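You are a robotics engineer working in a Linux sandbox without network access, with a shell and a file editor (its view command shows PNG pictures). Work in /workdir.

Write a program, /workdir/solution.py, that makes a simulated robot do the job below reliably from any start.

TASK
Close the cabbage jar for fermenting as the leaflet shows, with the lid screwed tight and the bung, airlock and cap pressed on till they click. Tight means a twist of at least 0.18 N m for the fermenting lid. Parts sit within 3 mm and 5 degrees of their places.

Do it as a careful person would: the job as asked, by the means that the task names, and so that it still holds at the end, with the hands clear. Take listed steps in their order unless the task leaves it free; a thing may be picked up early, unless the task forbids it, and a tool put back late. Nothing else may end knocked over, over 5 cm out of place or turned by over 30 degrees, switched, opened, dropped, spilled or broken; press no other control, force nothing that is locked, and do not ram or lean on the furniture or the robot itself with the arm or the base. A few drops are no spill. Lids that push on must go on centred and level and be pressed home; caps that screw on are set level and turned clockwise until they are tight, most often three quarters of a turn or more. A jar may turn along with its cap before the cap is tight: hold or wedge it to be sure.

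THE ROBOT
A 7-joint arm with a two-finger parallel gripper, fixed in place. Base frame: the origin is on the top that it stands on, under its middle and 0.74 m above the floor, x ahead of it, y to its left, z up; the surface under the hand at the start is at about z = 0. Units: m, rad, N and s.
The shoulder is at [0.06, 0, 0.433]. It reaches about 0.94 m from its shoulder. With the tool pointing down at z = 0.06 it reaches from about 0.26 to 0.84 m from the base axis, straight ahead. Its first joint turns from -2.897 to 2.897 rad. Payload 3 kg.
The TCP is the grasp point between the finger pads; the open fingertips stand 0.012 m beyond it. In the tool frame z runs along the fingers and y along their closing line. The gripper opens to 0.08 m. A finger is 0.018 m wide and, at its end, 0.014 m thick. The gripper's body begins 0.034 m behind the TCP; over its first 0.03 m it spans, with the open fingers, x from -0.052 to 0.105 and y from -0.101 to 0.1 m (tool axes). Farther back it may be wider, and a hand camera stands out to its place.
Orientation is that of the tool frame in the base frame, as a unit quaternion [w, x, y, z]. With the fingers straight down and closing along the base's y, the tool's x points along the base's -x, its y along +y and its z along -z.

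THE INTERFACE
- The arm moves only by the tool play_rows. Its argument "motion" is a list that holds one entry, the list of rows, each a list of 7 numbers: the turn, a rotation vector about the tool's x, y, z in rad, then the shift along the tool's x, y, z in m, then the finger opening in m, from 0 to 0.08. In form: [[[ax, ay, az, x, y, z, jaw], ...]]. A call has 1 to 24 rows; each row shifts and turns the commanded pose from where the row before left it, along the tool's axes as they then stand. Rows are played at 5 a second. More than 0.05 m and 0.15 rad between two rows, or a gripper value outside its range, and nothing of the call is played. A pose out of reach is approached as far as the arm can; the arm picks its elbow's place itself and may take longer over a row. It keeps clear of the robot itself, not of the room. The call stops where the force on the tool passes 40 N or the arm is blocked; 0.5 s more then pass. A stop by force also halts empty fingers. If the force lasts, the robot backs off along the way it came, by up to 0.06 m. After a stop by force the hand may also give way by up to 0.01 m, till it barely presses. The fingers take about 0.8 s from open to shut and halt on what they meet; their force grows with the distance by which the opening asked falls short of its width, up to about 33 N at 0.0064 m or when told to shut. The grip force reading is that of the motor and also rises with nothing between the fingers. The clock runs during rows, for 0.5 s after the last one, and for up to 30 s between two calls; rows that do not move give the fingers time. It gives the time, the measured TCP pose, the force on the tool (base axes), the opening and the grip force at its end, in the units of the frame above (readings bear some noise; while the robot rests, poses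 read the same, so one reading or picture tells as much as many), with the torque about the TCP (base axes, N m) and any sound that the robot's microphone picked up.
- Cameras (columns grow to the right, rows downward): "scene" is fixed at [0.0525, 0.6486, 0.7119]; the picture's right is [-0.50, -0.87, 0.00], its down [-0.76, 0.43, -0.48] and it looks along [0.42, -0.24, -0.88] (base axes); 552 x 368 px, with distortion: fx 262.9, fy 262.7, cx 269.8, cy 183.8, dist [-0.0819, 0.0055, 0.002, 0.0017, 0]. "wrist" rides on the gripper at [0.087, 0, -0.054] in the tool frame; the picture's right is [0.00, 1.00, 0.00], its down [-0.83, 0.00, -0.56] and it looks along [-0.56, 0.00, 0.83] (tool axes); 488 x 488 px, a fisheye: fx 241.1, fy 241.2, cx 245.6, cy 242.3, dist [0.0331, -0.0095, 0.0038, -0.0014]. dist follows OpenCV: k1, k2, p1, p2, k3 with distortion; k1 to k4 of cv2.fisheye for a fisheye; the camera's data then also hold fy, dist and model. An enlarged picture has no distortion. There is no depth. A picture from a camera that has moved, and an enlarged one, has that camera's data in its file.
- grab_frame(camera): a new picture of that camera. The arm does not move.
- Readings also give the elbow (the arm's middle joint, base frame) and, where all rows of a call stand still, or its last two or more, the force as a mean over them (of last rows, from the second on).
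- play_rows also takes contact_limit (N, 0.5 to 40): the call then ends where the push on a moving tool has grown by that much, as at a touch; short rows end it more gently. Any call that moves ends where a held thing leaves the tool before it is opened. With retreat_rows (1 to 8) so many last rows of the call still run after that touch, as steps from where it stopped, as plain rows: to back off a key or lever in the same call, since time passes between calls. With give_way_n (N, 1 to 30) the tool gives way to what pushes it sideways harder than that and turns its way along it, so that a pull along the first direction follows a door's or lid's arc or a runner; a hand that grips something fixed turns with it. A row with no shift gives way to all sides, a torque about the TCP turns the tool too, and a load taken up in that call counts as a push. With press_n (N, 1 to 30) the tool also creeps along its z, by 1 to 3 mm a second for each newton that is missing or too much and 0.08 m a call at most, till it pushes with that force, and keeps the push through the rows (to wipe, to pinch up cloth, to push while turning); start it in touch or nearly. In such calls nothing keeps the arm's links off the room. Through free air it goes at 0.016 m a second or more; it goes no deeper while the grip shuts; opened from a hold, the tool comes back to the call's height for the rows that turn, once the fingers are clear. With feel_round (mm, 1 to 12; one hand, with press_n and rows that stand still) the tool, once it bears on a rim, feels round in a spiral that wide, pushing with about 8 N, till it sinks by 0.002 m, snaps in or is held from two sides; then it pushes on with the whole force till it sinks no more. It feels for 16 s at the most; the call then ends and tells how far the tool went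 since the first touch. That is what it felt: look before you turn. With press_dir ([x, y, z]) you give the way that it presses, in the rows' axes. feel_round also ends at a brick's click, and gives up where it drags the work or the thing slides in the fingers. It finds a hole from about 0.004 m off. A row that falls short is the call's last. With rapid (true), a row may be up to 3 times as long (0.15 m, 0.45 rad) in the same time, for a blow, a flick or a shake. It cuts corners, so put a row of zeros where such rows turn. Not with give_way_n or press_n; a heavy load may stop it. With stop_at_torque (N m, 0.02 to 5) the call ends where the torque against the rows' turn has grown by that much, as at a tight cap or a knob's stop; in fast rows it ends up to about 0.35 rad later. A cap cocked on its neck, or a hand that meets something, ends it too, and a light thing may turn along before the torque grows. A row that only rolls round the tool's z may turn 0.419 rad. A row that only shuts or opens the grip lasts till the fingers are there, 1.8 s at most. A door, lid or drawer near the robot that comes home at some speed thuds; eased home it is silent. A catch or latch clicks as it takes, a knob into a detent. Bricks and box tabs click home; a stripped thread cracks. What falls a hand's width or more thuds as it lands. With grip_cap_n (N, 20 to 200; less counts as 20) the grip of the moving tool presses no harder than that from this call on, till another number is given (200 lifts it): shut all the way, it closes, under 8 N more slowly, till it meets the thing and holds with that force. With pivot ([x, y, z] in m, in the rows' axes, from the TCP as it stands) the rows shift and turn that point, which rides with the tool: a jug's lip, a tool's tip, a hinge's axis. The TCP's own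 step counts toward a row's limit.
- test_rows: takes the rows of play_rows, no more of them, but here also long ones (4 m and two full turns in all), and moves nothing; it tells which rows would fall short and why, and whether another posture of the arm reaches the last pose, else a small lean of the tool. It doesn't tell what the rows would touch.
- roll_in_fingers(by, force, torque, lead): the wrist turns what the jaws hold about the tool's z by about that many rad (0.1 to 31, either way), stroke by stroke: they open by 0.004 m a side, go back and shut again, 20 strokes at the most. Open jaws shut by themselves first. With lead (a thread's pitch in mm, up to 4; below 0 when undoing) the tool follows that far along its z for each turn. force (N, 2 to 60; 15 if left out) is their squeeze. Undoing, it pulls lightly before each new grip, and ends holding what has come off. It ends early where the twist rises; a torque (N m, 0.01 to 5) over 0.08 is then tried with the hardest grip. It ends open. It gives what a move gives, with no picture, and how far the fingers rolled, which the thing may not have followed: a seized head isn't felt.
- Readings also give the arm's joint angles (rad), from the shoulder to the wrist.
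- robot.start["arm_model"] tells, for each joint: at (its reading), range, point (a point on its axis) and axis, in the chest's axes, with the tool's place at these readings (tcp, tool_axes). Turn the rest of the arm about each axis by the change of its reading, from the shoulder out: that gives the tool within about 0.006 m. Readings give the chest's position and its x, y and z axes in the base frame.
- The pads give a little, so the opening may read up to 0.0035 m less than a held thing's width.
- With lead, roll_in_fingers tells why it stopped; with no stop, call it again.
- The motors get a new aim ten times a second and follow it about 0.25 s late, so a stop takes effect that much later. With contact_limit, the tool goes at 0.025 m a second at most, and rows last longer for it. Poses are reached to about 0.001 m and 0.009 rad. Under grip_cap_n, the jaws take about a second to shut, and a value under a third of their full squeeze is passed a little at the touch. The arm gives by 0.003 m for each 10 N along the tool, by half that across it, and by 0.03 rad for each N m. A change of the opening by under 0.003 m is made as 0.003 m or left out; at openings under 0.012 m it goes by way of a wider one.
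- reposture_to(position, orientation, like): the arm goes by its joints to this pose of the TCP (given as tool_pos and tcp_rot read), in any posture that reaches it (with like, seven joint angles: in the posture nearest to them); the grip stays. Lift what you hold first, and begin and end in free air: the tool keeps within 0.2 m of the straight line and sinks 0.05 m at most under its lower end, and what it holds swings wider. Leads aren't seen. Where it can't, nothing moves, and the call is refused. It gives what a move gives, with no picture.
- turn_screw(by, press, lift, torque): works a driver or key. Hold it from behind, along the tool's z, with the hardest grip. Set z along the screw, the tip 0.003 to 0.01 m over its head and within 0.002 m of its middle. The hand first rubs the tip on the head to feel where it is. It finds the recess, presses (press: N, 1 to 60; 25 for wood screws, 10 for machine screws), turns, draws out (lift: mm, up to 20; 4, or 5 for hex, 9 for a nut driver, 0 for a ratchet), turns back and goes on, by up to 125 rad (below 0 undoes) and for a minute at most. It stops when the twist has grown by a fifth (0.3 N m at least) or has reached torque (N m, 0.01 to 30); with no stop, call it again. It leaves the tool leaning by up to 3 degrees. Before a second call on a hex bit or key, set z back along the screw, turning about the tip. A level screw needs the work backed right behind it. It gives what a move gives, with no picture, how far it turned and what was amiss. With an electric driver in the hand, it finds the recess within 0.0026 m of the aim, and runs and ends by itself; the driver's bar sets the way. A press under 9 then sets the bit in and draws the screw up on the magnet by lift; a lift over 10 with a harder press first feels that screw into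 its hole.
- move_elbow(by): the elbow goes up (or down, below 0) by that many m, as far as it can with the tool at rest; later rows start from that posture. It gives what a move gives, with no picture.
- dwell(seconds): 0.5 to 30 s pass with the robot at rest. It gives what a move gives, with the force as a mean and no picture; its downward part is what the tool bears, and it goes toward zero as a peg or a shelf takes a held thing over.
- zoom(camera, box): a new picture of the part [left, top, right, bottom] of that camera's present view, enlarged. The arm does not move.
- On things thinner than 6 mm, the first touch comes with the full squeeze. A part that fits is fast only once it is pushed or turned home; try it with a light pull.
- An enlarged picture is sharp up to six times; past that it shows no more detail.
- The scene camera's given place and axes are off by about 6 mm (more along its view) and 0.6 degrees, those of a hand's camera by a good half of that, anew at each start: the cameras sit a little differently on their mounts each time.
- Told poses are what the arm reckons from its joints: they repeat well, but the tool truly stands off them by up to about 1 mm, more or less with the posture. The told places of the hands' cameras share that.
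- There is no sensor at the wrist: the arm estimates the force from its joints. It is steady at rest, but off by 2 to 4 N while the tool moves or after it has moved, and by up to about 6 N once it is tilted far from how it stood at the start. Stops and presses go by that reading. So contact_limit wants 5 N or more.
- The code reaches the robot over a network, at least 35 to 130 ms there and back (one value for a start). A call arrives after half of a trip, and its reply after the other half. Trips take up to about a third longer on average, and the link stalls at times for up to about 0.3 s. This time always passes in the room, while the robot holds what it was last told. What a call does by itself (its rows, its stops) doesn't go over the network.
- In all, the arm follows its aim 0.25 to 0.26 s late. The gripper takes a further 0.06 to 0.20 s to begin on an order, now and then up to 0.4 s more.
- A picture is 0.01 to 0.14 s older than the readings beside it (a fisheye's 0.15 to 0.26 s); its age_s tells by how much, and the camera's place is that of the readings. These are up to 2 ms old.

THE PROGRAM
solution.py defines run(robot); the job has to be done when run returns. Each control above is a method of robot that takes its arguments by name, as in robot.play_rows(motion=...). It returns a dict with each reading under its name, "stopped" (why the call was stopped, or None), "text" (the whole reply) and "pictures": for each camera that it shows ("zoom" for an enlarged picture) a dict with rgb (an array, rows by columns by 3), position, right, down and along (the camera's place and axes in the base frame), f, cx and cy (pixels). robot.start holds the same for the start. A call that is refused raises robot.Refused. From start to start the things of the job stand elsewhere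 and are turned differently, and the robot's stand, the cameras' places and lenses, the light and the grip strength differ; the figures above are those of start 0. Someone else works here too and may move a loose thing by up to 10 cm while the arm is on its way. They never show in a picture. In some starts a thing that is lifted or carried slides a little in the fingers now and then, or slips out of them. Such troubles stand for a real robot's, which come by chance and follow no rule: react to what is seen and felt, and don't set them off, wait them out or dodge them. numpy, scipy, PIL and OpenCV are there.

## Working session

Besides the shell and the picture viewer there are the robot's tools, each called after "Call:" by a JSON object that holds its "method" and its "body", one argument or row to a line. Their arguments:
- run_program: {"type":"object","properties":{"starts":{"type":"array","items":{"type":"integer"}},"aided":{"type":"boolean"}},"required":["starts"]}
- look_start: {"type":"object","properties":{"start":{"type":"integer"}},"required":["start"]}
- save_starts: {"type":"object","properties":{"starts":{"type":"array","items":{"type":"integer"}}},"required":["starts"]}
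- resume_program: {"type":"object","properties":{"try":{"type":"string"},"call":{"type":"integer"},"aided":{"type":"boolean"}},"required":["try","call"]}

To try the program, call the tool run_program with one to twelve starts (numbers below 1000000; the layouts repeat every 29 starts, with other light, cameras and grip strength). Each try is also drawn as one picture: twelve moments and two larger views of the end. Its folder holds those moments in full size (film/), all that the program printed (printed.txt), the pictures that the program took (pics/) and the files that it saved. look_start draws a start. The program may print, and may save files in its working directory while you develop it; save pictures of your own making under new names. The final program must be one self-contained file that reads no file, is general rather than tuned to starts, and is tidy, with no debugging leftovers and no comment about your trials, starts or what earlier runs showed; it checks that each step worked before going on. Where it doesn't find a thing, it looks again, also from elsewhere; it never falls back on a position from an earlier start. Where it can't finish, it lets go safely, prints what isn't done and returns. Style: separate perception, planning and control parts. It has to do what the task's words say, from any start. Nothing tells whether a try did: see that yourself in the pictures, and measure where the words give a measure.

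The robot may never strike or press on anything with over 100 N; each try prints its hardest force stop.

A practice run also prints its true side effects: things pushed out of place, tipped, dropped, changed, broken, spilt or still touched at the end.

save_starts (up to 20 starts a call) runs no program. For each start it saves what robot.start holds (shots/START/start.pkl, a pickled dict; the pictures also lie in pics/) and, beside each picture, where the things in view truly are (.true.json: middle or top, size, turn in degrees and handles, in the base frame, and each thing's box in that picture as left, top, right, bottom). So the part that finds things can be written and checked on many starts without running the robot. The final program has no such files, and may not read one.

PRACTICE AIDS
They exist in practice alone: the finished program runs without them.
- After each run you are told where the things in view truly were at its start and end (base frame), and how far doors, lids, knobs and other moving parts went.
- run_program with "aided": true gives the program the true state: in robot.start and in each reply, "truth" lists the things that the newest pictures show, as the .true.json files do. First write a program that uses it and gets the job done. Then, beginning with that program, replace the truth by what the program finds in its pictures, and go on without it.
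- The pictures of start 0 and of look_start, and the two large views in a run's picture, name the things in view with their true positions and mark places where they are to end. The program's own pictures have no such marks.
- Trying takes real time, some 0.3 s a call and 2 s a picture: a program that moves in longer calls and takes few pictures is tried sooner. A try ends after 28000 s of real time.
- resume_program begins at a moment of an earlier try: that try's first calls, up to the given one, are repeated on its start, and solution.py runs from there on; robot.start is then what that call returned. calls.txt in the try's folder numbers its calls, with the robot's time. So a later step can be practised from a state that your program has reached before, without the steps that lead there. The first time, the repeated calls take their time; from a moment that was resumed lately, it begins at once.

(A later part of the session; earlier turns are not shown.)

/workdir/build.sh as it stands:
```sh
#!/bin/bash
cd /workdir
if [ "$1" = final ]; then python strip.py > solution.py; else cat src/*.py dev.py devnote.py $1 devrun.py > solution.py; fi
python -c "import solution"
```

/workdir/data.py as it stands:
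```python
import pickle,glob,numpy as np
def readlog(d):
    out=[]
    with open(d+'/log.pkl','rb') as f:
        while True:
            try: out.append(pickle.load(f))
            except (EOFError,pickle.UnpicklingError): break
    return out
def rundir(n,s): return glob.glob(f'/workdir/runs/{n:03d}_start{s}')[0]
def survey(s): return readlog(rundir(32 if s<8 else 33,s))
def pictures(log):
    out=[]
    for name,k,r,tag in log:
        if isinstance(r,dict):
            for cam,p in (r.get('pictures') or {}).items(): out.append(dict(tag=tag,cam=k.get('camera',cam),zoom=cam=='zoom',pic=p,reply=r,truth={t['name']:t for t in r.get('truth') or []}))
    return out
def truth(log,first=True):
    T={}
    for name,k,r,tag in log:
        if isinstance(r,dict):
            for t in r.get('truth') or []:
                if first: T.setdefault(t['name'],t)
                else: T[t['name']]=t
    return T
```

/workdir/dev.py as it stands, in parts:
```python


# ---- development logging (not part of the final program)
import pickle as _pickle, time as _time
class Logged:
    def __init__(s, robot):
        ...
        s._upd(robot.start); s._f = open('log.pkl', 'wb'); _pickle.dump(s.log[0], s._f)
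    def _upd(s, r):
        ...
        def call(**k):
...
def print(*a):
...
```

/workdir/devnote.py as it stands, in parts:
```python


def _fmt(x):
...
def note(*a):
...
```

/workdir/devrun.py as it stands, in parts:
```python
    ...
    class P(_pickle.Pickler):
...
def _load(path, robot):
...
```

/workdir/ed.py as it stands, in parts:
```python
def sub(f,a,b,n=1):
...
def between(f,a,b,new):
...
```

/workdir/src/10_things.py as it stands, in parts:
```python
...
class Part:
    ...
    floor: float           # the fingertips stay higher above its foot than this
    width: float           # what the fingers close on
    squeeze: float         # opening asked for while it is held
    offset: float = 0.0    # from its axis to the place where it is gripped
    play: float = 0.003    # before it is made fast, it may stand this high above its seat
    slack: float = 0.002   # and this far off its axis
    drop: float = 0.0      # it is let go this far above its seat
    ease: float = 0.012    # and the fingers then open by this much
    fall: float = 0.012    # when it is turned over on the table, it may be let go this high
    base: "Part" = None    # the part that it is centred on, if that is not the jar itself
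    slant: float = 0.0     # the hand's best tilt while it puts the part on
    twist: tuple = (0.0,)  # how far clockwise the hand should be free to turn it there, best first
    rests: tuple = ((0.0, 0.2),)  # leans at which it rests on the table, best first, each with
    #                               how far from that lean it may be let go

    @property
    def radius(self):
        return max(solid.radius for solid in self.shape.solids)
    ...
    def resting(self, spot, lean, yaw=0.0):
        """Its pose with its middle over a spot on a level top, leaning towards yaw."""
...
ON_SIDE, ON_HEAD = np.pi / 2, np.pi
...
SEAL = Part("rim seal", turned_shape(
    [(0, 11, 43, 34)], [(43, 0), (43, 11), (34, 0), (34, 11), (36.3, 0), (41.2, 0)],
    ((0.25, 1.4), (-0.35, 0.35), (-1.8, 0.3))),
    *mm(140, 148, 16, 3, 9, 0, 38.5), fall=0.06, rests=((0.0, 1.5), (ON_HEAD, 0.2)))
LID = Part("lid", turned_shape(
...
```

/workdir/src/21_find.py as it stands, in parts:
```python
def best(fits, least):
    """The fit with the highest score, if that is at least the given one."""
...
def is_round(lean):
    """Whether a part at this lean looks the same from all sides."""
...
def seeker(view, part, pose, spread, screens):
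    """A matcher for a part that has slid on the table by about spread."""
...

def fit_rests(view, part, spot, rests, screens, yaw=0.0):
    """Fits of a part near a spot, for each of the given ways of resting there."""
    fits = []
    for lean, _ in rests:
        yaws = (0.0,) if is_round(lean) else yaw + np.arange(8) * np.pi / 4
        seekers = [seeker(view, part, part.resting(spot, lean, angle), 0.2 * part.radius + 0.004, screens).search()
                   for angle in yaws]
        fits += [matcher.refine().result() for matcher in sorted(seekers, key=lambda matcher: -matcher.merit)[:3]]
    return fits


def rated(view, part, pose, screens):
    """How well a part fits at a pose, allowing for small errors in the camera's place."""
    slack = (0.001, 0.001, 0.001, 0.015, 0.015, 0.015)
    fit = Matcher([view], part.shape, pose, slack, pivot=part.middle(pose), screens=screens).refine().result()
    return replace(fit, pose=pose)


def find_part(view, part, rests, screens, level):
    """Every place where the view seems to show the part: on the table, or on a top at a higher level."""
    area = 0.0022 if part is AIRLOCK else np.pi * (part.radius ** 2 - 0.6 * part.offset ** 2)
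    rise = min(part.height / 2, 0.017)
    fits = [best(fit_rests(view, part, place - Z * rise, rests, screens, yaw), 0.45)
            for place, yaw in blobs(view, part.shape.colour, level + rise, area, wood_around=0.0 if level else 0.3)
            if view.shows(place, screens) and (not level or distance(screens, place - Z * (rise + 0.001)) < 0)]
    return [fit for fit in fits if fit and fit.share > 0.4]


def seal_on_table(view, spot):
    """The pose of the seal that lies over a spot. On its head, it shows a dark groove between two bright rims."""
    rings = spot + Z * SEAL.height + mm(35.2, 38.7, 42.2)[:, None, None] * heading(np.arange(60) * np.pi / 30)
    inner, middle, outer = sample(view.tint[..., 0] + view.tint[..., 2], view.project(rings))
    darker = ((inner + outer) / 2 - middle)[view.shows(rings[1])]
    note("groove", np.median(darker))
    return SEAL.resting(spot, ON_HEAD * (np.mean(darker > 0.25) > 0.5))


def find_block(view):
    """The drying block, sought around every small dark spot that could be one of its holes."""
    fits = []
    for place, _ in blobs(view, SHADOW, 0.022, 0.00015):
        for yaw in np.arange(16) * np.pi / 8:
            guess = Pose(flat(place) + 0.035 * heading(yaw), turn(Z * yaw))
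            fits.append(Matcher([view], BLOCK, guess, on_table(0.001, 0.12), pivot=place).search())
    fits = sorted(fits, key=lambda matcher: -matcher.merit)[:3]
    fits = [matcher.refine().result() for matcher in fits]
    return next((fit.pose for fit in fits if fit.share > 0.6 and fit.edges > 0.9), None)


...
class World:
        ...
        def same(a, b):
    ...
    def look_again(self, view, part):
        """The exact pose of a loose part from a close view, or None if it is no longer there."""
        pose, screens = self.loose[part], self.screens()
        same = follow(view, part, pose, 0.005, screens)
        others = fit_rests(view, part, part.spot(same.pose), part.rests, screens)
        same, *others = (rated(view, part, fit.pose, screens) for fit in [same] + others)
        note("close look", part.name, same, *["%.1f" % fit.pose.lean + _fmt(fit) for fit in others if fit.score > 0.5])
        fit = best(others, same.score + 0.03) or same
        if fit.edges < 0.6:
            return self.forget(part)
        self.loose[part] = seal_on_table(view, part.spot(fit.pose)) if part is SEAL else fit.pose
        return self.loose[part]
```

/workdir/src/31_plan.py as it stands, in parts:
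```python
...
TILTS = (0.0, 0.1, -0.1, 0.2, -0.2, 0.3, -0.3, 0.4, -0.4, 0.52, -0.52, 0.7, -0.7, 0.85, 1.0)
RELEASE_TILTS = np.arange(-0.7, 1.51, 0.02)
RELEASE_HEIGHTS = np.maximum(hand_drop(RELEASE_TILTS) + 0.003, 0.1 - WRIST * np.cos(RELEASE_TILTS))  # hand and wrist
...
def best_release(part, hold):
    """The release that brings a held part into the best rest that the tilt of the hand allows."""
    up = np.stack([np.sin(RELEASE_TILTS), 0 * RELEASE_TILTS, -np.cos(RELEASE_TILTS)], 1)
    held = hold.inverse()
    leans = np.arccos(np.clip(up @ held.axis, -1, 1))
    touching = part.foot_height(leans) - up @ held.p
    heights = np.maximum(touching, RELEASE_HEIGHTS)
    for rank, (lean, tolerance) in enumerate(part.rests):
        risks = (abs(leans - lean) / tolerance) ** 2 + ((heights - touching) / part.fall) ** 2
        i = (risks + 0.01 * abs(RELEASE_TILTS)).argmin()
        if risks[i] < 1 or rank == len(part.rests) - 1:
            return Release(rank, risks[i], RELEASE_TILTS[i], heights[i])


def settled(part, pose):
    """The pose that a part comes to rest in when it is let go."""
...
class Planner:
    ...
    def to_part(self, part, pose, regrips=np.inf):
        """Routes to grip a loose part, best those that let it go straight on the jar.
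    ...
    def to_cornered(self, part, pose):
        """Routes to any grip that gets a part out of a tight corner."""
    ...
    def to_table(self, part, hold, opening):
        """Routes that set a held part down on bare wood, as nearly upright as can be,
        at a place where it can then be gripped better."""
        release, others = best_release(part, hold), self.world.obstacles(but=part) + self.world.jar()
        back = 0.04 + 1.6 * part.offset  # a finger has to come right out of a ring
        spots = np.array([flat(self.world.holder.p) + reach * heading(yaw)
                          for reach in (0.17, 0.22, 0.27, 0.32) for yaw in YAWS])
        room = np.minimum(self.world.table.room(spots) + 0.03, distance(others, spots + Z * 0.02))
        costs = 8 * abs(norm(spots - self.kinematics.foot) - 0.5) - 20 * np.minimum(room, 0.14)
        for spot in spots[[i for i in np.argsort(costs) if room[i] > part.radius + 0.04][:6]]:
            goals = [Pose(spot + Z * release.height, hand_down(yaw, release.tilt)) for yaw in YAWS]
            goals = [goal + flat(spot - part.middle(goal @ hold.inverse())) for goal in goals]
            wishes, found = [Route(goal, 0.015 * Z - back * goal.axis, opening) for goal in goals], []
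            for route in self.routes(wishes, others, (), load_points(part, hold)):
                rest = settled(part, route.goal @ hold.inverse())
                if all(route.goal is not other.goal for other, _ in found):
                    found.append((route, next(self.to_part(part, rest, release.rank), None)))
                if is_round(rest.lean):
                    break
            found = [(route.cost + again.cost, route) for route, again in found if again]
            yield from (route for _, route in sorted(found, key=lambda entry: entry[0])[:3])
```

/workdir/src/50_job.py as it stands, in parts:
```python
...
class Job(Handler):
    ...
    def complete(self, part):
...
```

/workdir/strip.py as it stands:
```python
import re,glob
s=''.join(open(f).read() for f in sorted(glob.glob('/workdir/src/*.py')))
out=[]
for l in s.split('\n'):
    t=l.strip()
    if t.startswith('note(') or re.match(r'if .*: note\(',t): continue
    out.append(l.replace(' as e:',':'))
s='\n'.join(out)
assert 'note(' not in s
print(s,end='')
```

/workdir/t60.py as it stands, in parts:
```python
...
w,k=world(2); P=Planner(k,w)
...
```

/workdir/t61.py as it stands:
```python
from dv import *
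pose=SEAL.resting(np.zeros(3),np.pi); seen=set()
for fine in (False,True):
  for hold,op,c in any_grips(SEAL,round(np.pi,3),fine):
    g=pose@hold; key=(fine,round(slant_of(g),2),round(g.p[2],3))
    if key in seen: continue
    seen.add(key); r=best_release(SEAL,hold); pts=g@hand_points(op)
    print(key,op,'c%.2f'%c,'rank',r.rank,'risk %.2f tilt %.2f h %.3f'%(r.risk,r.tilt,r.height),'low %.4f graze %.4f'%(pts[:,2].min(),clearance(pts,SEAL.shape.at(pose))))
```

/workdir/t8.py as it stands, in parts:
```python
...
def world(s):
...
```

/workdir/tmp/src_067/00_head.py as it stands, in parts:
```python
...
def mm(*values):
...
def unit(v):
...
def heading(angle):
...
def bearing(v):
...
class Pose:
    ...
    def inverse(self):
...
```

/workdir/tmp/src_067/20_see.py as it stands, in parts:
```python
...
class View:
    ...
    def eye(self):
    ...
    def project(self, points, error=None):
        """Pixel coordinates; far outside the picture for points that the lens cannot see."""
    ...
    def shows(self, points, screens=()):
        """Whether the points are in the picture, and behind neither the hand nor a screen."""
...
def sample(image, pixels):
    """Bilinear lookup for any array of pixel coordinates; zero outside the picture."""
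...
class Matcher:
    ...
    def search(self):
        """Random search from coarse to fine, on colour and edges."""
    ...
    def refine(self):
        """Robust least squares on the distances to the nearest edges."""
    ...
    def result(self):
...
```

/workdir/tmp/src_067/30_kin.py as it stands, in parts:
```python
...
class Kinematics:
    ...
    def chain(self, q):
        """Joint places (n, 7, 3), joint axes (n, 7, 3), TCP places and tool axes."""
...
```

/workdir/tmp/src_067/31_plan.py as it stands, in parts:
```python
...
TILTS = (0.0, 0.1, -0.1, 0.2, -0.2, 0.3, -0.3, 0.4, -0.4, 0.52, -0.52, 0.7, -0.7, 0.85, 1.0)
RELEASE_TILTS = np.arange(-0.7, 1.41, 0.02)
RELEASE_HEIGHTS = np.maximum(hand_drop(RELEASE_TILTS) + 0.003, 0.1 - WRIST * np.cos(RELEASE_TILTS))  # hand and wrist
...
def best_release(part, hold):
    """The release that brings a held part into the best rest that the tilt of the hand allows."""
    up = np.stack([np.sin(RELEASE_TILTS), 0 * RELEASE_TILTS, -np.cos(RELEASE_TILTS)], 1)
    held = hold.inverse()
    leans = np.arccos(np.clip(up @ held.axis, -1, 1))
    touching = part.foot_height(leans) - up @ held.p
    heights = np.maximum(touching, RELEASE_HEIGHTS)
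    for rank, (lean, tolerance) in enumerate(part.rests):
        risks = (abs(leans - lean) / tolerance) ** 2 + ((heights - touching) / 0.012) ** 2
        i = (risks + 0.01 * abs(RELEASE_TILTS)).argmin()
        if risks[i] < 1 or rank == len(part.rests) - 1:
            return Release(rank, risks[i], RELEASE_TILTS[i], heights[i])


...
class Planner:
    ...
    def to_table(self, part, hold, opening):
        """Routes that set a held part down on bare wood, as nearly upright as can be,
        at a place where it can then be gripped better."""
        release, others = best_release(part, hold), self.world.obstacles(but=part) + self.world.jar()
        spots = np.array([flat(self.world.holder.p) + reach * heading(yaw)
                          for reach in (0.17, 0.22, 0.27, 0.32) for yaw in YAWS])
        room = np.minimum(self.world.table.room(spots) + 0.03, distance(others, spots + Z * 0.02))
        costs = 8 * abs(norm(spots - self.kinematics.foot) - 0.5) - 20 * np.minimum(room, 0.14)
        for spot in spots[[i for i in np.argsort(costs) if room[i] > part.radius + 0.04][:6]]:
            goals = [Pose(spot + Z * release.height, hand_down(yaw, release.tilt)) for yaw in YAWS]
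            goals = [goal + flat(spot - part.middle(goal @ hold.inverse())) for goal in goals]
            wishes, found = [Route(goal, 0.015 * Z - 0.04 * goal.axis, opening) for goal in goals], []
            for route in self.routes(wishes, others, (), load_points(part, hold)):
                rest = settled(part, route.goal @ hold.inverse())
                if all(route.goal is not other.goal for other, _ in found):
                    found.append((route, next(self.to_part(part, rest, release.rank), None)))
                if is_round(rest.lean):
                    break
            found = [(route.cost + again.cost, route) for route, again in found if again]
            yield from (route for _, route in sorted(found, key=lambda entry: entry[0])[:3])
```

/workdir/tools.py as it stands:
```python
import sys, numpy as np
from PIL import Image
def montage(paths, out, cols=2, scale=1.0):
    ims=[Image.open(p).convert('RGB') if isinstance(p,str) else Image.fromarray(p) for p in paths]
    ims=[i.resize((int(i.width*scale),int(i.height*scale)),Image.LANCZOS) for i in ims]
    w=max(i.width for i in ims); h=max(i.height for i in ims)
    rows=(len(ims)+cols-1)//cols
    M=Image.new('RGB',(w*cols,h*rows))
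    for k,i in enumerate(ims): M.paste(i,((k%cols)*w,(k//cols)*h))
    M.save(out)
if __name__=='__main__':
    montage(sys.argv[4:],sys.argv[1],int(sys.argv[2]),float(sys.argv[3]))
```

```bash
cd /workdir && sed -n 59,76p runs/066_start60/dev.txt | cut -c1-170; sed -n 141,150p runs/066_start60/calls.txt | cut -c1-120; cat > x11.py <<'E'

def run(robot):
    job = _load('/workdir/runs/066_start60/ckpt_seal.pkl', robot)
    job.arm.reading = robot.start; job.route = None; job.planner.jar_routes = {}; job.planner.mishaps = []
    job.arm.jaw = 0.025
    del job.world.loose[SEAL]
    job.complete(SEAL)
    print("done")
E
./build.sh "res.py x11.py"
```

```text
  . 127 ===== rim seal
  . 127 route [cost 0.69 goal [540. 415.  16.] yaw -60 tilt 0 tw 0.0 direct q [ 0.7  0.3 -0.   1.8 -0.   1.  -1.4]]
  . 135 close look rim seal <e0.99 c0.97 s1.00> 0.0<e0.99 c0.97 s1.00> 3.1<e0.60 c0.98 s1.00>
  . 135 correction 0.002025 0 0.05
  . 139 gripped rim seal 0.0093 34.6 [0 0.0001 -0.0002]
  . 141 route [cost 0.53 goal [403.   4. 156.] yaw -90 tilt 0 tw 0.0 direct q [ 0.  -0.5  0.   2.8  0.   0.8 -1.6]]
rim seal: it slipped out of the fingers
  . 143 route [cost 0.42 goal [419. 217. 400.] yaw -149 tilt 13 tw 0.0 direct q [ 0.5 -0.2  0.   2.4  0.   1.2  0. ]]
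  . 146 located rim seal <e0.82 c0.95 s1.00> (508.0 311.1 0.0 | 0.0 0.0 57.3) 1
  . 146 route [cost 0.69 goal [545. 321.  16.] yaw -75 tilt 0 tw 0.0 direct q [ 0.6  0.2 -0.   2.1 -0.   0.9 -1.2]]
  . 154 close look rim seal <e0.99 c0.98 s1.00> 0.0<e0.99 c0.98 s1.00> 3.1<e0.71 c0.98 s1.00>
  . 154 correction 0.003211 0 0.05
  . 158 gripped rim seal 0.0091 35.4 [-0.0001 -0.0001 0.0004]
  . 160 route [cost 0.53 goal [403.   4. 156.] yaw -90 tilt 0 tw 0.0 direct q [ 0.  -0.5  0.   2.8  0.   0.8 -1.6]]
  . 166 in hand rim seal <e0.98 c0.95 s0.73> shift [-0.2 -0.35 -0.73] turn [0.03 -0.06 0.06]
  . 170 at mouth [0.3 0.4 10.82] 0.005586
  . 171 lowered [0.3 0.4 8.61] [-0.2, -0.7, 3.0] False
  . 172 lowered [0.4 0.4 8.62] [0.1, -0.8, 2.7] False
141 253.9 s play_rows
142 255.5 s reposture_to
143 256.6 s play_rows
144 259.4 s reposture_to
145 260.4 s dwell
146 260.5 s grab_frame
147 264.8 s reposture_to
148 264.9 s test_rows
149 265.9 s dwell
150 266.0 s grab_frame
```

Call:
{"method": "resume_program", "body": {
  "try": "066_start60",
  "call": 143,
  "aided": true
}}

```text
start 60: the program ran to its end; ended at 954 s after 331 calls; force stops 0; side effects: none; picture: runs/069_start60/film.png
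truly, at the start (base frame, m): follower disc middle [0.267, 0.198, 0.025], turned 116.0 degrees; stoneware weight middle [0.461, 0.13, 0.02], turned 91.0 degrees; rim seal middle [0.508, 0.396, 0.006], turned 141.0 degrees; airlock bell middle [0.236, 0.061, 0.016], turned 141.0 degrees; fermenting lid middle [0.684, 0.139, 0.021], turned 58.0 degrees; rubber bung middle [0.404, -0.094, 0.011], turned -161.0 degrees; airlock middle [0.449, -0.117, 0.017], turned 62.0 degrees; airlock cap middle [0.239, -0.223, 0.008], turned -160.0 degrees; cabbage jar middle [0.364, 0.004, 0.079], turned -135.0 degrees; leaflet middle [0.65, -0.168, 0.133], turned -130.0 degrees
truly, at the end (base frame, m): follower disc middle [0.363, 0.003, 0.119], turned 174.0 degrees; stoneware weight middle [0.363, 0.005, 0.119], turned -143.0 degrees; rim seal middle [0.494, 0.236, 0.043], turned -147.0 degrees; airlock bell middle [0.236, 0.061, 0.016], turned 141.0 degrees; fermenting lid middle [0.684, 0.139, 0.021], turned 58.0 degrees; rubber bung middle [0.404, -0.094, 0.011], turned -161.0 degrees; airlock middle [0.449, -0.117, 0.017], turned 62.0 degrees; airlock cap middle [0.239, -0.223, 0.008], turned -160.0 degrees; green cabbage middle [0.191, -0.643, 0.068], turned -135.0 degrees; drying block middle [0.12, -0.219, 0.011], turned -135.0 degrees
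CRASH Traceback (most recent call last):
  File "solution.py", line 2266, in run
    try: _run(robot)
         ~~~~^^^^^^^
  File "solution.py", line 2235, in run
    job.complete(SEAL)
    ~~~~~~~~~~~~^^^^^^
  File "solution.py", line 2258, in _c
    _dump(job, 'ckpt_%s.pkl' % part.name.split()[-1]); return _complete(job, part)
                                                              ~~~~~~~~~^^^^^^^^^^^
  File "solution.py", line 2148, in complete
    raise Trouble(f"the {part.name} could not be put on")
<run_path>.Trouble: the rim seal could not be put on

_dump(job, 'ckpt_%s.pkl' % part.name.split()[-1]); return _complete(job, part)
~~~~~~~~~^^^^^^^^^^^
File "solution.py", line 2148, in complete
raise Trouble(f"the {part.name} could not be put on")
<run_path>.Trouble: the rim seal could not be put on
```

```bash
cd /workdir && cut -c1-190 runs/069_start60/dev.txt | head -60; cat tr2.py
```

```text
  . 0 route [cost 0.42 goal [375. 278. 400.] yaw -138 tilt 13 tw 0.0 direct q [ 0.7 -0.2  0.   2.4  0.   1.2  0. ]] (-1, -1)
  . 3 located rim seal <e0.81 c0.97 s1.00> (508.4 311.1 0.0 | 0.0 0.0 57.3) 1
  . 3 route [cost 0.69 goal [546. 321.  16.] yaw -75 tilt 0 tw 0.0 direct q [ 0.6  0.2 -0.   2.1 -0.   0.9 -1.2]] (-1, -1)
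  . 11 close look rim seal <e0.98 c0.97 s1.00> 0.0<e0.99 c0.97 s1.00> 3.1<e0.91 c0.79 s1.00>
  . 11 groove 1.039
  . 11 correction 0.07675 3.142 0.05
  . 11 route [cost 4.85 goal [490. 346.  18.] yaw 30 tilt -25 tw 0.0 REGRIP q [ 0.6  0.4  0.   1.7  0.   1.5 -3. ]] (-1, -1)
  . 20 close look rim seal <e0.89 c0.69 s1.00> 0.0<e0.99 c0.96 s1.00> 3.1<e0.89 c0.69 s1.00>
  . 20 groove 0.8584
  . 20 correction 0.00228 0 0.05
  . 24 gripped rim seal 0.0093 35.5 [-0.0003 -0.0006 -0.0006]
  . 25 route [cost 0.44 goal [526. 267.  52.] yaw -60 tilt 77 tw 0.0 direct q [ 1.   0.5  0.1  1.8 -1.   1.8 -0.7]] (-1, -3)
  . 35 route [cost 0.69 goal [537. 248.  16.] yaw -75 tilt 0 tw 0.0 direct q [ 0.5  0.1 -0.   2.2 -0.   0.8 -1.4]] (-1, -1)
  . 39 gone rim seal <e0.30 c0.07 s1.00>
  . 39 located rim seal None None 0
  . 39 route [cost 0.42 goal [430. 200. 400.] yaw -152 tilt 13 tw 0.0 direct q [ 0.5 -0.2  0.   2.4  0.   1.2  0. ]] (-1, -1)
  . 42 located rim seal None None 0
  . 42 route [cost 0.81 goal [430. 200. 400.] yaw 57 tilt -6 tw 0.0 direct q [ 1.3 -0.4 -0.8  2.4 -0.4  1.1 -3.3]] (-1, -1)
  . 45 located rim seal None None 0
  . 45 route [cost 0.42 goal [386. 503. 400.] yaw -123 tilt 13 tw 0.0 direct q [ 1.   0.3  0.   1.7 -0.   1.4  0. ]] (-1, -1)
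  . 48 located rim seal None None 0
  . 48 route [cost 0.42 goal [660.  -3. 400.] yaw 180 tilt 13 tw 0.0 direct q [-0.   0.3  0.   1.7 -0.   1.4  0. ]] (-1, -1)
  . 51 located rim seal None None 1
  . 51 route [cost 0.81 goal [214. 391. 400.] yaw 97 tilt -6 tw 0.0 direct q [ 2.  -0.4 -0.8  2.4 -0.4  1.1 -3.3]] (-1, -1)
  . 55 located rim seal None None 1
  . 55 route [cost 0.42 goal [214. 391. 400.] yaw -111 tilt 13 tw 0.0 direct q [ 1.2 -0.2  0.   2.4  0.   1.2  0. ]] (-1, -1)
  . 58 located rim seal None None 0
  . 58 route [cost 0.81 goal [471. -85. 400.] yaw 17 tilt -6 tw 0.0 direct q [ 0.6 -0.4 -0.8  2.4 -0.4  1.1 -3.3]] (-1, -1)
  . 61 located rim seal None None 1
  . 61 route [cost 0.42 goal [471. -85. 400.] yaw 168 tilt 13 tw 0.0 direct q [-0.2 -0.2  0.   2.4  0.   1.2  0. ]] (-1, -1)
  . 64 located rim seal None None 1
  . 64 route [cost 1.90 goal [-74. 398. 400.] yaw 80 tilt -6 tw 0.0 direct q [ 2.7 -0.4 -0.7  2.5 -0.2  1.1 -2.4]] (-1, -1)
  . 69 located rim seal None None 0
  . 69 route [cost 1.02 goal [-74. 398. 400.] yaw -71 tilt 13 tw 0.0 direct q [ 2.7 -0.3 -0.8  2.4 -0.2  1.2  0.2]] (-1, -1)
  . 72 located rim seal None None 0
  . 72 route [cost 0.81 goal [ 320. -330.  400.] yaw -23 tilt -6 tw 0.0 direct q [-0.1 -0.4 -0.8  2.4 -0.4  1.1 -3.3]] (-1, -1)
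  . 77 located rim seal None None 0
  . 77 route [cost 0.42 goal [ 320. -330.  400.] yaw 128 tilt 13 tw 0.0 direct q [-0.9 -0.2  0.   2.4  0.   1.2  0. ]] (-1, -1)
  . 80 located rim seal None None 0
  . 80 route [cost 1.15 goal [  46. -420.  400.] yaw -63 tilt -6 tw 0.0 direct q [-1.5 -0.3 -0.1  2.5 -0.1  1.1 -3.6]] (-1, -1)
  . 83 located rim seal None None 0
  . 83 route [cost 0.42 goal [  46. -420.  400.] yaw 88 tilt 13 tw 0.0 direct q [-1.6 -0.2  0.   2.4  0.   1.2  0. ]] (-1, -1)
  . 86 located rim seal None None 0
rim seal: the rim seal is nowhere to be seen
  . 87 route [cost 0.42 goal [430. 200. 400.] yaw -152 tilt 13 tw 0.0 direct q [ 0.5 -0.2  0.   2.4  0.   1.2  0. ]] (-1, -1)
  . 91 located rim seal None None 0
  . 91 route [cost 0.81 goal [430. 200. 400.] yaw 57 tilt -6 tw 0.0 direct q [ 1.3 -0.4 -0.8  2.4 -0.4  1.1 -3.3]] (-1, -1)
  . 94 located rim seal None None 0
  . 94 route [cost 0.42 goal [386. 503. 400.] yaw -123 tilt 13 tw 0.0 direct q [ 1.   0.3  0.   1.7 -0.   1.4  0. ]] (-1, -1)
  . 97 located rim seal None None 0
  . 97 route [cost 0.42 goal [660.  -3. 400.] yaw 180 tilt 13 tw 0.0 direct q [-0.   0.3  0.   1.7 -0.   1.4  0. ]] (-1, -1)
  . 100 located rim seal None None 1
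  . 100 route [cost 0.81 goal [214. 391. 400.] yaw 97 tilt -6 tw 0.0 direct q [ 2.  -0.4 -0.8  2.4 -0.4  1.1 -3.3]] (-1, -1)
  . 104 located rim seal None None 1
  . 104 route [cost 0.42 goal [214. 391. 400.] yaw -111 tilt 13 tw 0.0 direct q [ 1.2 -0.2  0.   2.4  0.   1.2  0. ]] (-1, -1)
  . 107 located rim seal None None 0
  . 107 route [cost 0.81 goal [471. -85. 400.] yaw 17 tilt -6 tw 0.0 direct q [ 0.6 -0.4 -0.8  2.4 -0.4  1.1 -3.3]] (-1, -1)
  . 110 located rim seal None None 1
  . 110 route [cost 0.42 goal [471. -85. 400.] yaw 168 tilt 13 tw 0.0 direct q [-0.2 -0.2  0.   2.4  0.   1.2  0. ]] (-1, -1)
  . 113 located rim seal None None 1
# tr2.py RUN START lo-hi names... : truth per call
import sys,numpy as np
from data import *
log=readlog(rundir(int(sys.argv[1]),sys.argv[2])); lo,hi=map(int,sys.argv[3].split('-'))
for i,(n,k,r,tag) in enumerate(log):
    if lo<=i<=hi and isinstance(r,dict) and r.get('truth') and 'tool_pos' in r:
        T={t['name'].split()[-1]:t for t in r['truth']}
        from scipy.spatial.transform import Rotation
        R=Rotation.from_quat(np.roll(r['tcp_rot'],-1)).as_matrix()
        print(i,n[:4],k.get('press_n',''),'z%.1f yaw%.0f o%.1f'%(r['tool_pos'][2]*1000,np.degrees(np.arctan2(R[1,0],R[0,0])),r['opening']*1000),*['%s %s y%.0f t%s'%(nm,[int(round(x*1000)) for x in T[nm]['centre']],T[nm]['yaw'],T[nm]['tilt']) for nm in sys.argv[4:] if nm in T],r.get('heard') or '')
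```

```bash
cd /workdir && python tr2.py 69 60 20-48 seal; python sh.py 69 60 w39-42 1.0
```

```text
21 play  z47.5 yaw30 o28.1 seal [509, 313, 6] y-76 t180 
22 play  z25.5 yaw30 o28.1 seal [509, 313, 6] y-76 t180 
23 play  z17.2 yaw30 o28.1 seal [509, 313, 6] y-76 t180 
24 play  z17.1 yaw30 o9.3 seal [505, 309, 6] y-84 t180 
25 play  z68.1 yaw30 o9.3 seal [525, 321, 57] y-83 t180 
26 play  z343.8 yaw30 o9.3 seal [523, 324, 333] y-83 t179 
27 repo  z230.2 yaw-60 o9.2 seal [449, 324, 229] y-145 t78 
29 play  z133.1 yaw-60 o9.2 seal [449, 323, 132] y-146 t78 
30 play  z90.2 yaw-60 o9.2 seal [448, 323, 89] y-146 t78 
31 play  z56.6 yaw-61 o9.2 seal [498, 237, 55] y-146 t78 
32 play  z52.2 yaw-60 o9.2 seal [498, 238, 51] y-146 t78 
33 play  z52.1 yaw-60 o27.2 seal [494, 236, 43] y-147 t81 
34 play  z90.1 yaw-60 o27.2 seal [494, 236, 43] y-147 t81 
35 play  z371.9 yaw-60 o27.2 seal [494, 236, 43] y-147 t81 
36 repo  z342.6 yaw-75 o27.2 seal [494, 236, 43] y-147 t81 
38 dwel  z341.9 yaw-75 o27.2 seal [494, 236, 43] y-147 t81 
40 repo  z400.1 yaw-152 o27.2 seal [494, 236, 43] y-147 t81 
41 dwel  z400.2 yaw-151 o27.2 seal [494, 236, 43] y-147 t81 
43 repo  z400.4 yaw57 o27.2 seal [494, 236, 43] y-147 t81 
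44 dwel  z400.4 yaw57 o27.2 seal [494, 236, 43] y-147 t81 
46 repo  z399.5 yaw-123 o27.2 seal [494, 236, 43] y-147 t81 
47 dwel  z399.7 yaw-123 o27.2 seal [494, 236, 43] y-147 t81 
```

View /workdir/tmp/m1.png

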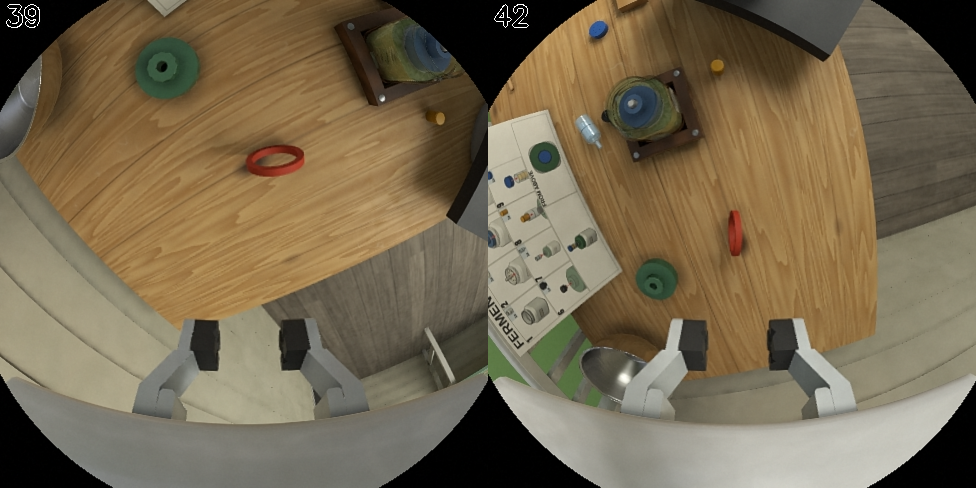

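```bash
cd /workdir && python - <<'E'
from ed import *
sub('things','fall=0.06, rests=((0.0, 1.5), (ON_HEAD, 0.2)))','fall=0.2, rests=((0.0, 1.35), (ON_HEAD, 0.2)))')
E
python t61.py | grep "rank 0"; python t60.py; cat > x11.py <<'E'

def run(robot):
    job = _load('/workdir/runs/066_start60/ckpt_seal.pkl', robot)
    job.arm.reading = robot.start; job.route = None; job.planner.jar_routes = {}; job.planner.mishaps = []
    job.arm.jaw = 0.025; job.ATTEMPTS = 1
    del job.world.loose[SEAL]
    job.complete(SEAL)
    print("done")
E
./build.sh "res.py x11.py"
```

```text
(False, np.float64(-0.43), np.float64(0.018)) 0.027 c0.35 rank 0 risk 0.86 tilt 1.50 h 0.085 low 0.0035 graze 0.0070
(False, np.float64(-0.35), np.float64(0.018)) 0.027 c0.32 rank 0 risk 0.97 tilt 1.50 h 0.085 low 0.0035 graze 0.0073
(True, np.float64(-0.4), np.float64(0.018)) 0.027 c0.34 rank 0 risk 0.90 tilt 1.50 h 0.085 low 0.0035 graze 0.0071
(0.5, 0.39) [cost 4.82 goal [474. 416.  18.] yaw 45 tilt -25 tw 0.0 REGRIP q [ 0.8  0.5  0.   1.5  0.   1.6 -3.1]] Release(rank=0, risk=np.float64(0.8620392483283958), tilt=np.float64(1.500000000000002), height=np.float64(0.08514518764978281))
    [cost 0.47 goal [452. 299.  85.] yaw -45 tilt 86 tw 0.0 direct q [ 1.2  0.3  0.1  2.1 -1.2  1.9 -0.6]] 69.43564975977053 4.003809213638306
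(0.3, 0.2) [cost 4.82 goal [274. 226.  18.] yaw 45 tilt -25 tw 0.0 REGRIP q [ 0.8 -0.3  0.   2.6  0.   1.3 -3.1]] Release(rank=0, risk=np.float64(0.8620392483283958), tilt=np.float64(1.500000000000002), height=np.float64(0.08514518764978281))
    [cost 0.47 goal [452. 299.  85.] yaw -45 tilt 86 tw 0.0 direct q [ 1.2  0.3  0.1  2.1 -1.2  1.9 -0.6]] 69.43564975977053 4.396264553070068
(0.6, 0.05) [cost 5.58 goal [568.  69.  18.] yaw -120 tilt -25 tw 0.0 REGRIP q [-0.3 -0.1  0.4  2.5  0.7  0.6 -1.6]] Release(rank=0, risk=np.float64(0.8613950352549375), tilt=np.float64(1.500000000000002), height=np.float64(0.08514518764978281))
    [cost 0.48 goal [473. 263.  85.] yaw 105 tilt 86 tw 0.0 direct q [ 0.1  0.2 -0.2  2.3  1.3  1.8  0.6]] 69.40747726374742 3.62166166305542
(0.38, 0.14) [cost 5.01 goal [361. 172.  18.] yaw 30 tilt -25 tw 0.0 REGRIP q [ 0.5 -0.2 -0.   2.4 -0.   1.3 -3.1]] Release(rank=0, risk=np.float64(0.8621240733845809), tilt=np.float64(1.500000000000002), height=np.float64(0.08514518764978281))
    [cost 0.47 goal [452. 299.  85.] yaw -45 tilt 86 tw 0.0 direct q [ 1.2  0.3  0.1  2.1 -1.2  1.9 -0.6]] 69.43935835196235 3.744645118713379
```

Call:
{"method": "resume_program", "body": {
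  "try": "066_start60",
  "call": 143,
  "aided": true
}}

```text
start 60: the program ran to its end; ended at 469 s after 117 calls; force stops 0; side effects: none; picture: runs/070_start60/film.png
truly, at the start (base frame, m): follower disc middle [0.267, 0.198, 0.025], turned 116.0 degrees; stoneware weight middle [0.461, 0.13, 0.02], turned 91.0 degrees; rim seal middle [0.508, 0.396, 0.006], turned 141.0 degrees; airlock bell middle [0.236, 0.061, 0.016], turned 141.0 degrees; fermenting lid middle [0.684, 0.139, 0.021], turned 58.0 degrees; rubber bung middle [0.404, -0.094, 0.011], turned -161.0 degrees; airlock middle [0.449, -0.117, 0.017], turned 62.0 degrees; airlock cap middle [0.239, -0.223, 0.008], turned -160.0 degrees; cabbage jar middle [0.364, 0.004, 0.079], turned -135.0 degrees; leaflet middle [0.65, -0.168, 0.133], turned -130.0 degrees
truly, at the end (base frame, m): follower disc middle [0.363, 0.003, 0.119], turned 174.0 degrees; stoneware weight middle [0.363, 0.005, 0.119], turned -143.0 degrees; rim seal middle [0.672, 0.167, 0.03], turned 56.0 degrees; airlock bell middle [0.236, 0.061, 0.016], turned 141.0 degrees; fermenting lid middle [0.686, 0.138, 0.021], turned 56.0 degrees; rubber bung middle [0.404, -0.094, 0.011], turned -161.0 degrees; airlock middle [0.449, -0.117, 0.017], turned 62.0 degrees; airlock cap middle [0.239, -0.223, 0.008], turned -160.0 degrees; green cabbage middle [0.191, -0.643, 0.068], turned -135.0 degrees; drying block middle [0.12, -0.219, 0.011], turned -135.0 degrees
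CRASH Traceback (most recent call last):
  File "solution.py", line 2266, in run
    try: _run(robot)
         ~~~~^^^^^^^
  File "solution.py", line 2235, in run
    job.complete(SEAL)
    ~~~~~~~~~~~~^^^^^^
  File "solution.py", line 2258, in _c
    _dump(job, 'ckpt_%s.pkl' % part.name.split()[-1]); return _complete(job, part)
                                                              ~~~~~~~~~^^^^^^^^^^^
  File "solution.py", line 2148, in complete
    raise Trouble(f"the {part.name} could not be put on")
<run_path>.Trouble: the rim seal could not be put on

_dump(job, 'ckpt_%s.pkl' % part.name.split()[-1]); return _complete(job, part)
~~~~~~~~~^^^^^^^^^^^
File "solution.py", line 2148, in complete
raise Trouble(f"the {part.name} could not be put on")
<run_path>.Trouble: the rim seal could not be put on
```

```bash
cd /workdir; cut -c1-190 runs/070_start60/dev.txt | sed -n 7,32p;  python tr2.py 70 60 24-44 seal
```

```text
  . 11 route [cost 4.84 goal [491. 346.  18.] yaw 30 tilt -25 tw 0.0 REGRIP q [ 0.6  0.4  0.   1.7  0.   1.5 -3. ]] (-1, -1)
  . 20 close look rim seal <e0.89 c0.80 s1.00> 0.0<e0.99 c0.98 s1.00> 3.1<e0.89 c0.80 s1.00>
  . 20 groove 0.8376
  . 20 correction 0.002532 0 0.05
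  . 24 gripped rim seal 0.0091 35.2 [-0.0007 -0.0006 -0.0002]
  . 25 route [cost 0.44 goal [526. 266.  85.] yaw -60 tilt 86 tw 0.0 direct q [ 1.   0.5  0.1  1.8 -1.1  1.9 -0.7]] (-3, -1)
  . 36 route [cost 0.69 goal [537. 248.  16.] yaw -75 tilt 0 tw 0.0 direct q [ 0.5  0.1 -0.   2.2 -0.   0.8 -1.4]] (-1, -1)
  . 41 gone rim seal <e0.26 c0.05 s1.00>
  . 41 located rim seal <e0.54 c0.94 s1.00> (562.9 228.9 11.0 | 0.0 0.0 -57.3) 1
  . 41 route [cost 4.97 goal [563. 266.  18.] yaw 0 tilt -25 tw 0.0 REGRIP q [ 0.3  0.4  0.1  1.6  0.1  1.5 -2.8]] (-1, -1)
  . 49 close look rim seal <e0.94 c0.82 s1.00> 0.0<e0.99 c0.98 s1.00> 3.1<e0.94 c0.82 s1.00>
  . 49 groove 0.9211
  . 49 correction 0.002298 0 0.03602
  . 53 gripped rim seal 0.0089 35.2 [-0.0004 -0.0006 -0]
  . 54 route [cost 0.44 goal [526. 266.  85.] yaw -60 tilt 86 tw 0.0 direct q [ 1.   0.5  0.1  1.8 -1.1  1.9 -0.7]] (-3, -1)
  . 65 route [cost 0.69 goal [537. 248.  16.] yaw -75 tilt 0 tw 0.0 direct q [ 0.5  0.1 -0.   2.2 -0.   0.8 -1.4]] (-1, -1)
  . 70 gone rim seal <e0.18 c0.00 s1.00>
  . 70 located rim seal None None 0
  . 70 route [cost 0.42 goal [430. 200. 400.] yaw -152 tilt 13 tw 0.0 direct q [ 0.5 -0.2  0.   2.4  0.   1.2  0. ]] (-1, -1)
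  . 73 located rim seal None None 0
  . 73 route [cost 0.81 goal [430. 200. 400.] yaw 57 tilt -6 tw 0.0 direct q [ 1.3 -0.4 -0.8  2.4 -0.4  1.1 -3.3]] (-1, -1)
  . 76 located rim seal None None 0
  . 76 route [cost 0.42 goal [386. 503. 400.] yaw -123 tilt 13 tw 0.0 direct q [ 1.   0.3  0.   1.7 -0.   1.4  0. ]] (-1, -1)
  . 79 located rim seal None None 0
  . 79 route [cost 0.42 goal [660.  -3. 400.] yaw 180 tilt 13 tw 0.0 direct q [-0.   0.3  0.   1.7 -0.   1.4  0. ]] (-1, -1)
  . 82 located rim seal None None 0
24 play  z17.7 yaw30 o9.1 seal [504, 309, 6] y-85 t180 
25 play  z67.6 yaw30 o9.1 seal [524, 321, 55] y-85 t180 
26 play  z206.2 yaw30 o9.0 seal [524, 321, 194] y-85 t180 
27 repo  z254.5 yaw-6 o9.1 seal [465, 291, 276] y-129 t121 
28 repo  z379.2 yaw-64 o9.1 seal [448, 325, 379] y-141 t70 
30 play  z148.1 yaw-59 o9.1 seal [448, 323, 149] y-142 t69 
31 play  z106.9 yaw-57 o9.1 seal [448, 325, 108] y-142 t69 
32 play  z89.5 yaw-61 o9.1 seal [499, 236, 90] y-142 t70 
33 play  z84.4 yaw-57 o9.0 seal [499, 236, 85] y-142 t69 
34 play  z84.3 yaw-57 o27.1 seal [505, 248, 61] y-159 t92 
35 play  z108.1 yaw-58 o27.1 seal [453, 340, 85] y-159 t92 
36 play  z378.1 yaw-56 o27.1 seal [455, 336, 355] y-159 t93 
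37 repo  z310.1 yaw-54 o26.9 seal [564, 208, 102] y-168 t149 thud
38 repo  z342.4 yaw-75 o26.9 seal [562, 229, 6] y135 t180 
40 dwel  z342.2 yaw-75 o26.9 seal [562, 229, 6] y135 t180 
42 repo  z344.8 yaw-0 o26.9 seal [562, 229, 6] y135 t180 
44 dwel  z344.8 yaw-0 o26.9 seal [562, 229, 6] y135 t180 
```

```bash
cd /workdir && python - <<'E'
from ed import *
sub('things','''    fall: float = 0.012    # when it is turned over on the table, it may be let go this high
''','')
sub('things','fall=0.2, rests=((0.0, 1.35), (ON_HEAD, 0.2)))','rests=((0.0, 0.8), (ON_SIDE, 0.1), (ON_HEAD, 0.2)))')
sub('plan','((heights - touching) / part.fall) ** 2','((heights - touching) / 0.012) ** 2')
sub('plan','0.015 * Z - back * goal.axis','0.015 * Z - 0.04 * goal.axis')
sub('plan','''        back = 0.04 + 1.6 * part.offset  # a finger has to come right out of a ring
''','')
sub('plan','np.arange(-0.7, 1.51, 0.02)','np.arange(-0.7, 1.41, 0.02)')
between('find','def seal_on_table','def find_block','''def right_face(view, pose):
    """The seal's pose, turned over if need be: only its foot shows a dark groove between two bright rims."""
    facing = unit(view.eye - SEAL.middle(pose)) @ pose.axis
    rings = pose @ (Z * SEAL.height * (facing > 0)
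                    + mm(35.2, 38.7, 42.2)[:, None, None] * heading(np.arange(60) * np.pi / 30))
    inner, middle, outer = sample(view.tint[..., 0] + view.tint[..., 2], view.project(rings))
    darker = ((inner + outer) / 2 - middle)[view.shows(rings[1])]
    note("groove", np.median(darker), facing)
    if abs(facing) < 0.35 or (np.mean(darker > 0.25) > 0.5) == (facing < 0):
        return pose
    return SEAL.resting(SEAL.spot(pose), np.pi - pose.lean, bearing(-pose.axis) * (not is_round(pose.lean)))


''')
sub('find','seal_on_table(view, part.spot(fit.pose))','right_face(view, fit.pose)')
between('find','def fit_rests','def rated','''def patch_height(part, lean):
    """How high over the table the middle of a resting part's patch of colour lies."""
    height = part.middle(part.resting(np.zeros(3), lean))[2]
    return min(height, 0.017) if is_round(lean) else height


def fit_rests(view, part, place, level, rests, screens, yaw=0.0):
    """Fits of a part that shows at a place, for each of the given ways of resting on a top at that level."""
    fits = []
    for lean, _ in rests:
        rise = patch_height(part, lean)
        spot = view.eye + (place - view.eye) * (level + rise - view.eye[2]) / (place[2] - view.eye[2]) - Z * rise
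        yaws = (0.0,) if is_round(lean) else yaw + np.arange(8) * np.pi / 4
        seekers = [seeker(view, part, part.resting(spot, lean, angle), 0.2 * part.radius + 0.004, screens).search()
                   for angle in yaws]
        fits += [matcher.refine().result() for matcher in sorted(seekers, key=lambda matcher: -matcher.merit)[:3]]
    return fits


''')
sub('find','''    rise = min(part.height / 2, 0.017)
    fits = [best(fit_rests(view, part, place - Z * rise, rests, screens, yaw), 0.45)''','''    rise = patch_height(part, rests[0][0])
    fits = [best(fit_rests(view, part, place, level, rests, screens, yaw), 0.45)''')
sub('find','''        others = fit_rests(view, part, part.spot(same.pose), part.rests, screens)
''','''        spot = part.spot(same.pose)
        others = fit_rests(view, part, spot + Z * patch_height(part, pose.lean), spot[2], part.rests, screens)
''')
E
grep -n "fit_rests" *.py | grep -v solution | cut -c1-100; python t61.py | grep "False"; cat >> t60.py <<'E'
    if r2:
        pose=settled(SEAL,r2.goal@hold.inverse()); w.loose[SEAL]=pose
        r=next(itertools.chain(P.to_part(SEAL,pose),P.to_cornered(SEAL,pose)),None); hold=pose.inverse()@r.goal; print('      ',S._fmt(r),best_release(SEAL,hold)); del w.loose[SEAL]
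        r2=next(P.to_table(SEAL,hold,r.opening),None); print('      ',r2 and S._fmt(r2),r2 and np.degrees((r2.goal@hold.inverse()).lean),time.time()-t0)
E
python t60.py | sed 's/np.float64//g' | cut -c1-220
```

```text
e5.py:55:def fit_rests(view, part, place, rests, screens, yaw=0.0):
e5.py:69:    fits = [best(fit_rests(view, part, place, rests, screens, yaw), 0.45)
e5.py:87:        others = fit_rests(view, part, part.middle(same.pose), part.rests, screens)
e8.py:11:between('find','''        others = fit_rests(''','''        self.loose[part] = fit.pose
e8.py:12:        return fit.pose''','''        others = fit_rests(view, part, part.middle(same.pose)
t30.py:16:        c=np.array(t['centre']); f=best(fit_rests(v,p,c,p.rests,()),0); g=rated(v,p,f.pose
t30.py:20:    fits=fit_rests(v,p,c,p.rests,()); 
t31.py:6:        F=fit_rests(v,CAP,c,CAP.rests,()); print([S._fmt(f) for f in F]);f=best(F[1:],0); i
(False, np.float64(-0.43), np.float64(0.018)) 0.027 c0.35 rank 1 risk 0.00 tilt 1.14 h 0.043 low 0.0035 graze 0.0070
(False, np.float64(-0.35), np.float64(0.018)) 0.027 c0.32 rank 1 risk 0.00 tilt 1.22 h 0.043 low 0.0035 graze 0.0073
(False, np.float64(-0.18), np.float64(0.017)) 0.026 c0.25 rank 1 risk 0.61 tilt 1.32 h 0.048 low 0.0035 graze 0.0070
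(False, np.float64(0.0), np.float64(0.016)) 0.025 c0.18 rank 2 risk 0.00 tilt 0.00 h 0.016 low 0.0035 graze 0.0071
(False, np.float64(0.18), np.float64(0.017)) 0.026 c0.25 rank 2 risk 0.00 tilt 0.18 h 0.017 low 0.0035 graze 0.0070
(False, np.float64(0.35), np.float64(0.018)) 0.027 c0.32 rank 2 risk 0.00 tilt 0.36 h 0.018 low 0.0035 graze 0.0073
(False, np.float64(0.6), np.float64(0.019)) 0.026 c0.42 rank 2 risk 0.00 tilt 0.60 h 0.019 low 0.0035 graze 0.0062
(False, np.float64(0.7), np.float64(0.018)) 0.026 c0.46 rank 2 risk 0.00 tilt 0.70 h 0.019 low 0.0035 graze 0.0068
(False, np.float64(0.8), np.float64(0.018)) 0.026 c0.50 rank 1 risk 0.56 tilt -0.70 h 0.047 low 0.0035 graze 0.0071
(False, np.float64(0.9), np.float64(0.018)) 0.026 c0.54 rank 1 risk 0.01 tilt -0.66 h 0.043 low 0.0035 graze 0.0048
(False, np.float64(0.6), np.float64(0.018)) 0.026 c0.42 rank 2 risk 0.00 tilt 0.60 h 0.019 low 0.0035 graze 0.0063
(False, np.float64(0.7), np.float64(0.019)) 0.026 c0.46 rank 2 risk 0.00 tilt 0.70 h 0.019 low 0.0035 graze 0.0067
(0.5, 0.39) [cost 5.57 goal [474. 416.  18.] yaw 45 tilt -20 tw 0.0 REGRIP q [ 0.8  0.5  0.   1.6  0.   1.4 -3.1]] Release(rank=1, risk=(0.00011758456462993792), tilt=(1.2200000000000017), height=(0.04301525548575687))
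    [cost 0.46 goal [460. 294.  43.] yaw -60 tilt 70 tw 0.0 direct q [ 1.   0.3  0.1  2.  -1.   1.7 -0.7]] 90.06212949021443 4.794066905975342
       [cost 3.37 goal [472. 275.  43.] yaw -60 tilt -30 tw 0.0 REGRIP q [ 0.5 -0.  -0.1  2.3  0.6  1.  -2.1]] Release(rank=0, risk=(0.012939062499999114), tilt=(0.9600000000000015), height=(0.01984139934753079))
       [cost 0.42 goal [452. 232.  20.] yaw -150 tilt 55 tw 0.0 direct q [0.5 0.5 0.  1.6 0.  2.  0. ]] 5.213915935690383 6.601021766662598
(0.3, 0.2) [cost 5.58 goal [274. 226.  18.] yaw 45 tilt -20 tw 0.0 REGRIP q [ 0.8 -0.3  0.   2.6  0.   1.2 -3.1]] Release(rank=1, risk=(0.00011758456462993792), tilt=(1.2200000000000017), height=(0.04301525548575687))
    [cost 0.46 goal [460. 294.  43.] yaw -60 tilt 70 tw 0.0 direct q [ 1.   0.3  0.1  2.  -1.   1.7 -0.7]] 90.06212949021443 6.144747257232666
       [cost 3.37 goal [472. 275.  43.] yaw -60 tilt -30 tw 0.0 REGRIP q [ 0.5 -0.  -0.1  2.3  0.6  1.  -2.1]] Release(rank=0, risk=(0.012939062499999114), tilt=(0.9600000000000015), height=(0.01984139934753079))
       [cost 0.42 goal [452. 232.  20.] yaw -150 tilt 55 tw 0.0 direct q [0.5 0.5 0.  1.6 0.  2.  0. ]] 5.213915935690383 6.947815656661987
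(0.6, 0.05) [cost 6.21 goal [568.  69.  18.] yaw -120 tilt -20 tw 0.0 REGRIP q [-0.1 -0.1  0.2  2.5  0.5  0.6 -1.4]] Release(rank=1, risk=(3.512382237673547e-05), tilt=(1.2200000000000017), height=(0.0430134883059005))
    [cost 0.50 goal [396. 257.  43.] yaw -60 tilt 70 tw 0.0 direct q [ 0.9  0.2  0.2  2.2 -0.9  1.7 -0.6]] 90.03395654681134 5.2025556564331055
       [cost 3.37 goal [472. 275.  43.] yaw -60 tilt -30 tw 0.0 REGRIP q [ 0.5 -0.  -0.1  2.3  0.6  1.  -2.1]] Release(rank=0, risk=(0.012939062499999808), tilt=(0.9600000000000015), height=(0.019841399347530878))
       [cost 0.42 goal [452. 232.  20.] yaw -150 tilt 55 tw 0.0 direct q [0.5 0.5 0.  1.6 0.  2.  0. ]] 5.213915935690453 6.035045385360718
(0.38, 0.14) [cost 5.77 goal [354. 166.  18.] yaw 45 tilt -20 tw 0.0 REGRIP q [ 0.6 -0.3 -0.   2.5 -0.1  1.2 -3.3]] Release(rank=1, risk=(0.00011758456462993792), tilt=(1.2200000000000017), height=(0.04301525548575687))
    [cost 0.46 goal [460. 294.  43.] yaw -60 tilt 70 tw 0.0 direct q [ 1.   0.3  0.1  2.  -1.   1.7 -0.7]] 90.06212949021443 5.476122856140137
       [cost 3.37 goal [472. 275.  43.] yaw -60 tilt -30 tw 0.0 REGRIP q [ 0.5 -0.  -0.1  2.3  0.6  1.  -2.1]] Release(rank=0, risk=(0.012939062499999114), tilt=(0.9600000000000015), height=(0.01984139934753079))
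       [cost 0.42 goal [452. 232.  20.] yaw -150 tilt 55 tw 0.0 direct q [0.5 0.5 0.  1.6 0.  2.  0. ]] 5.213915935690383 6.302087783813477
```

```bash
cd /workdir && ./build.sh "res.py x11.py"
```

```text
(no output)
```

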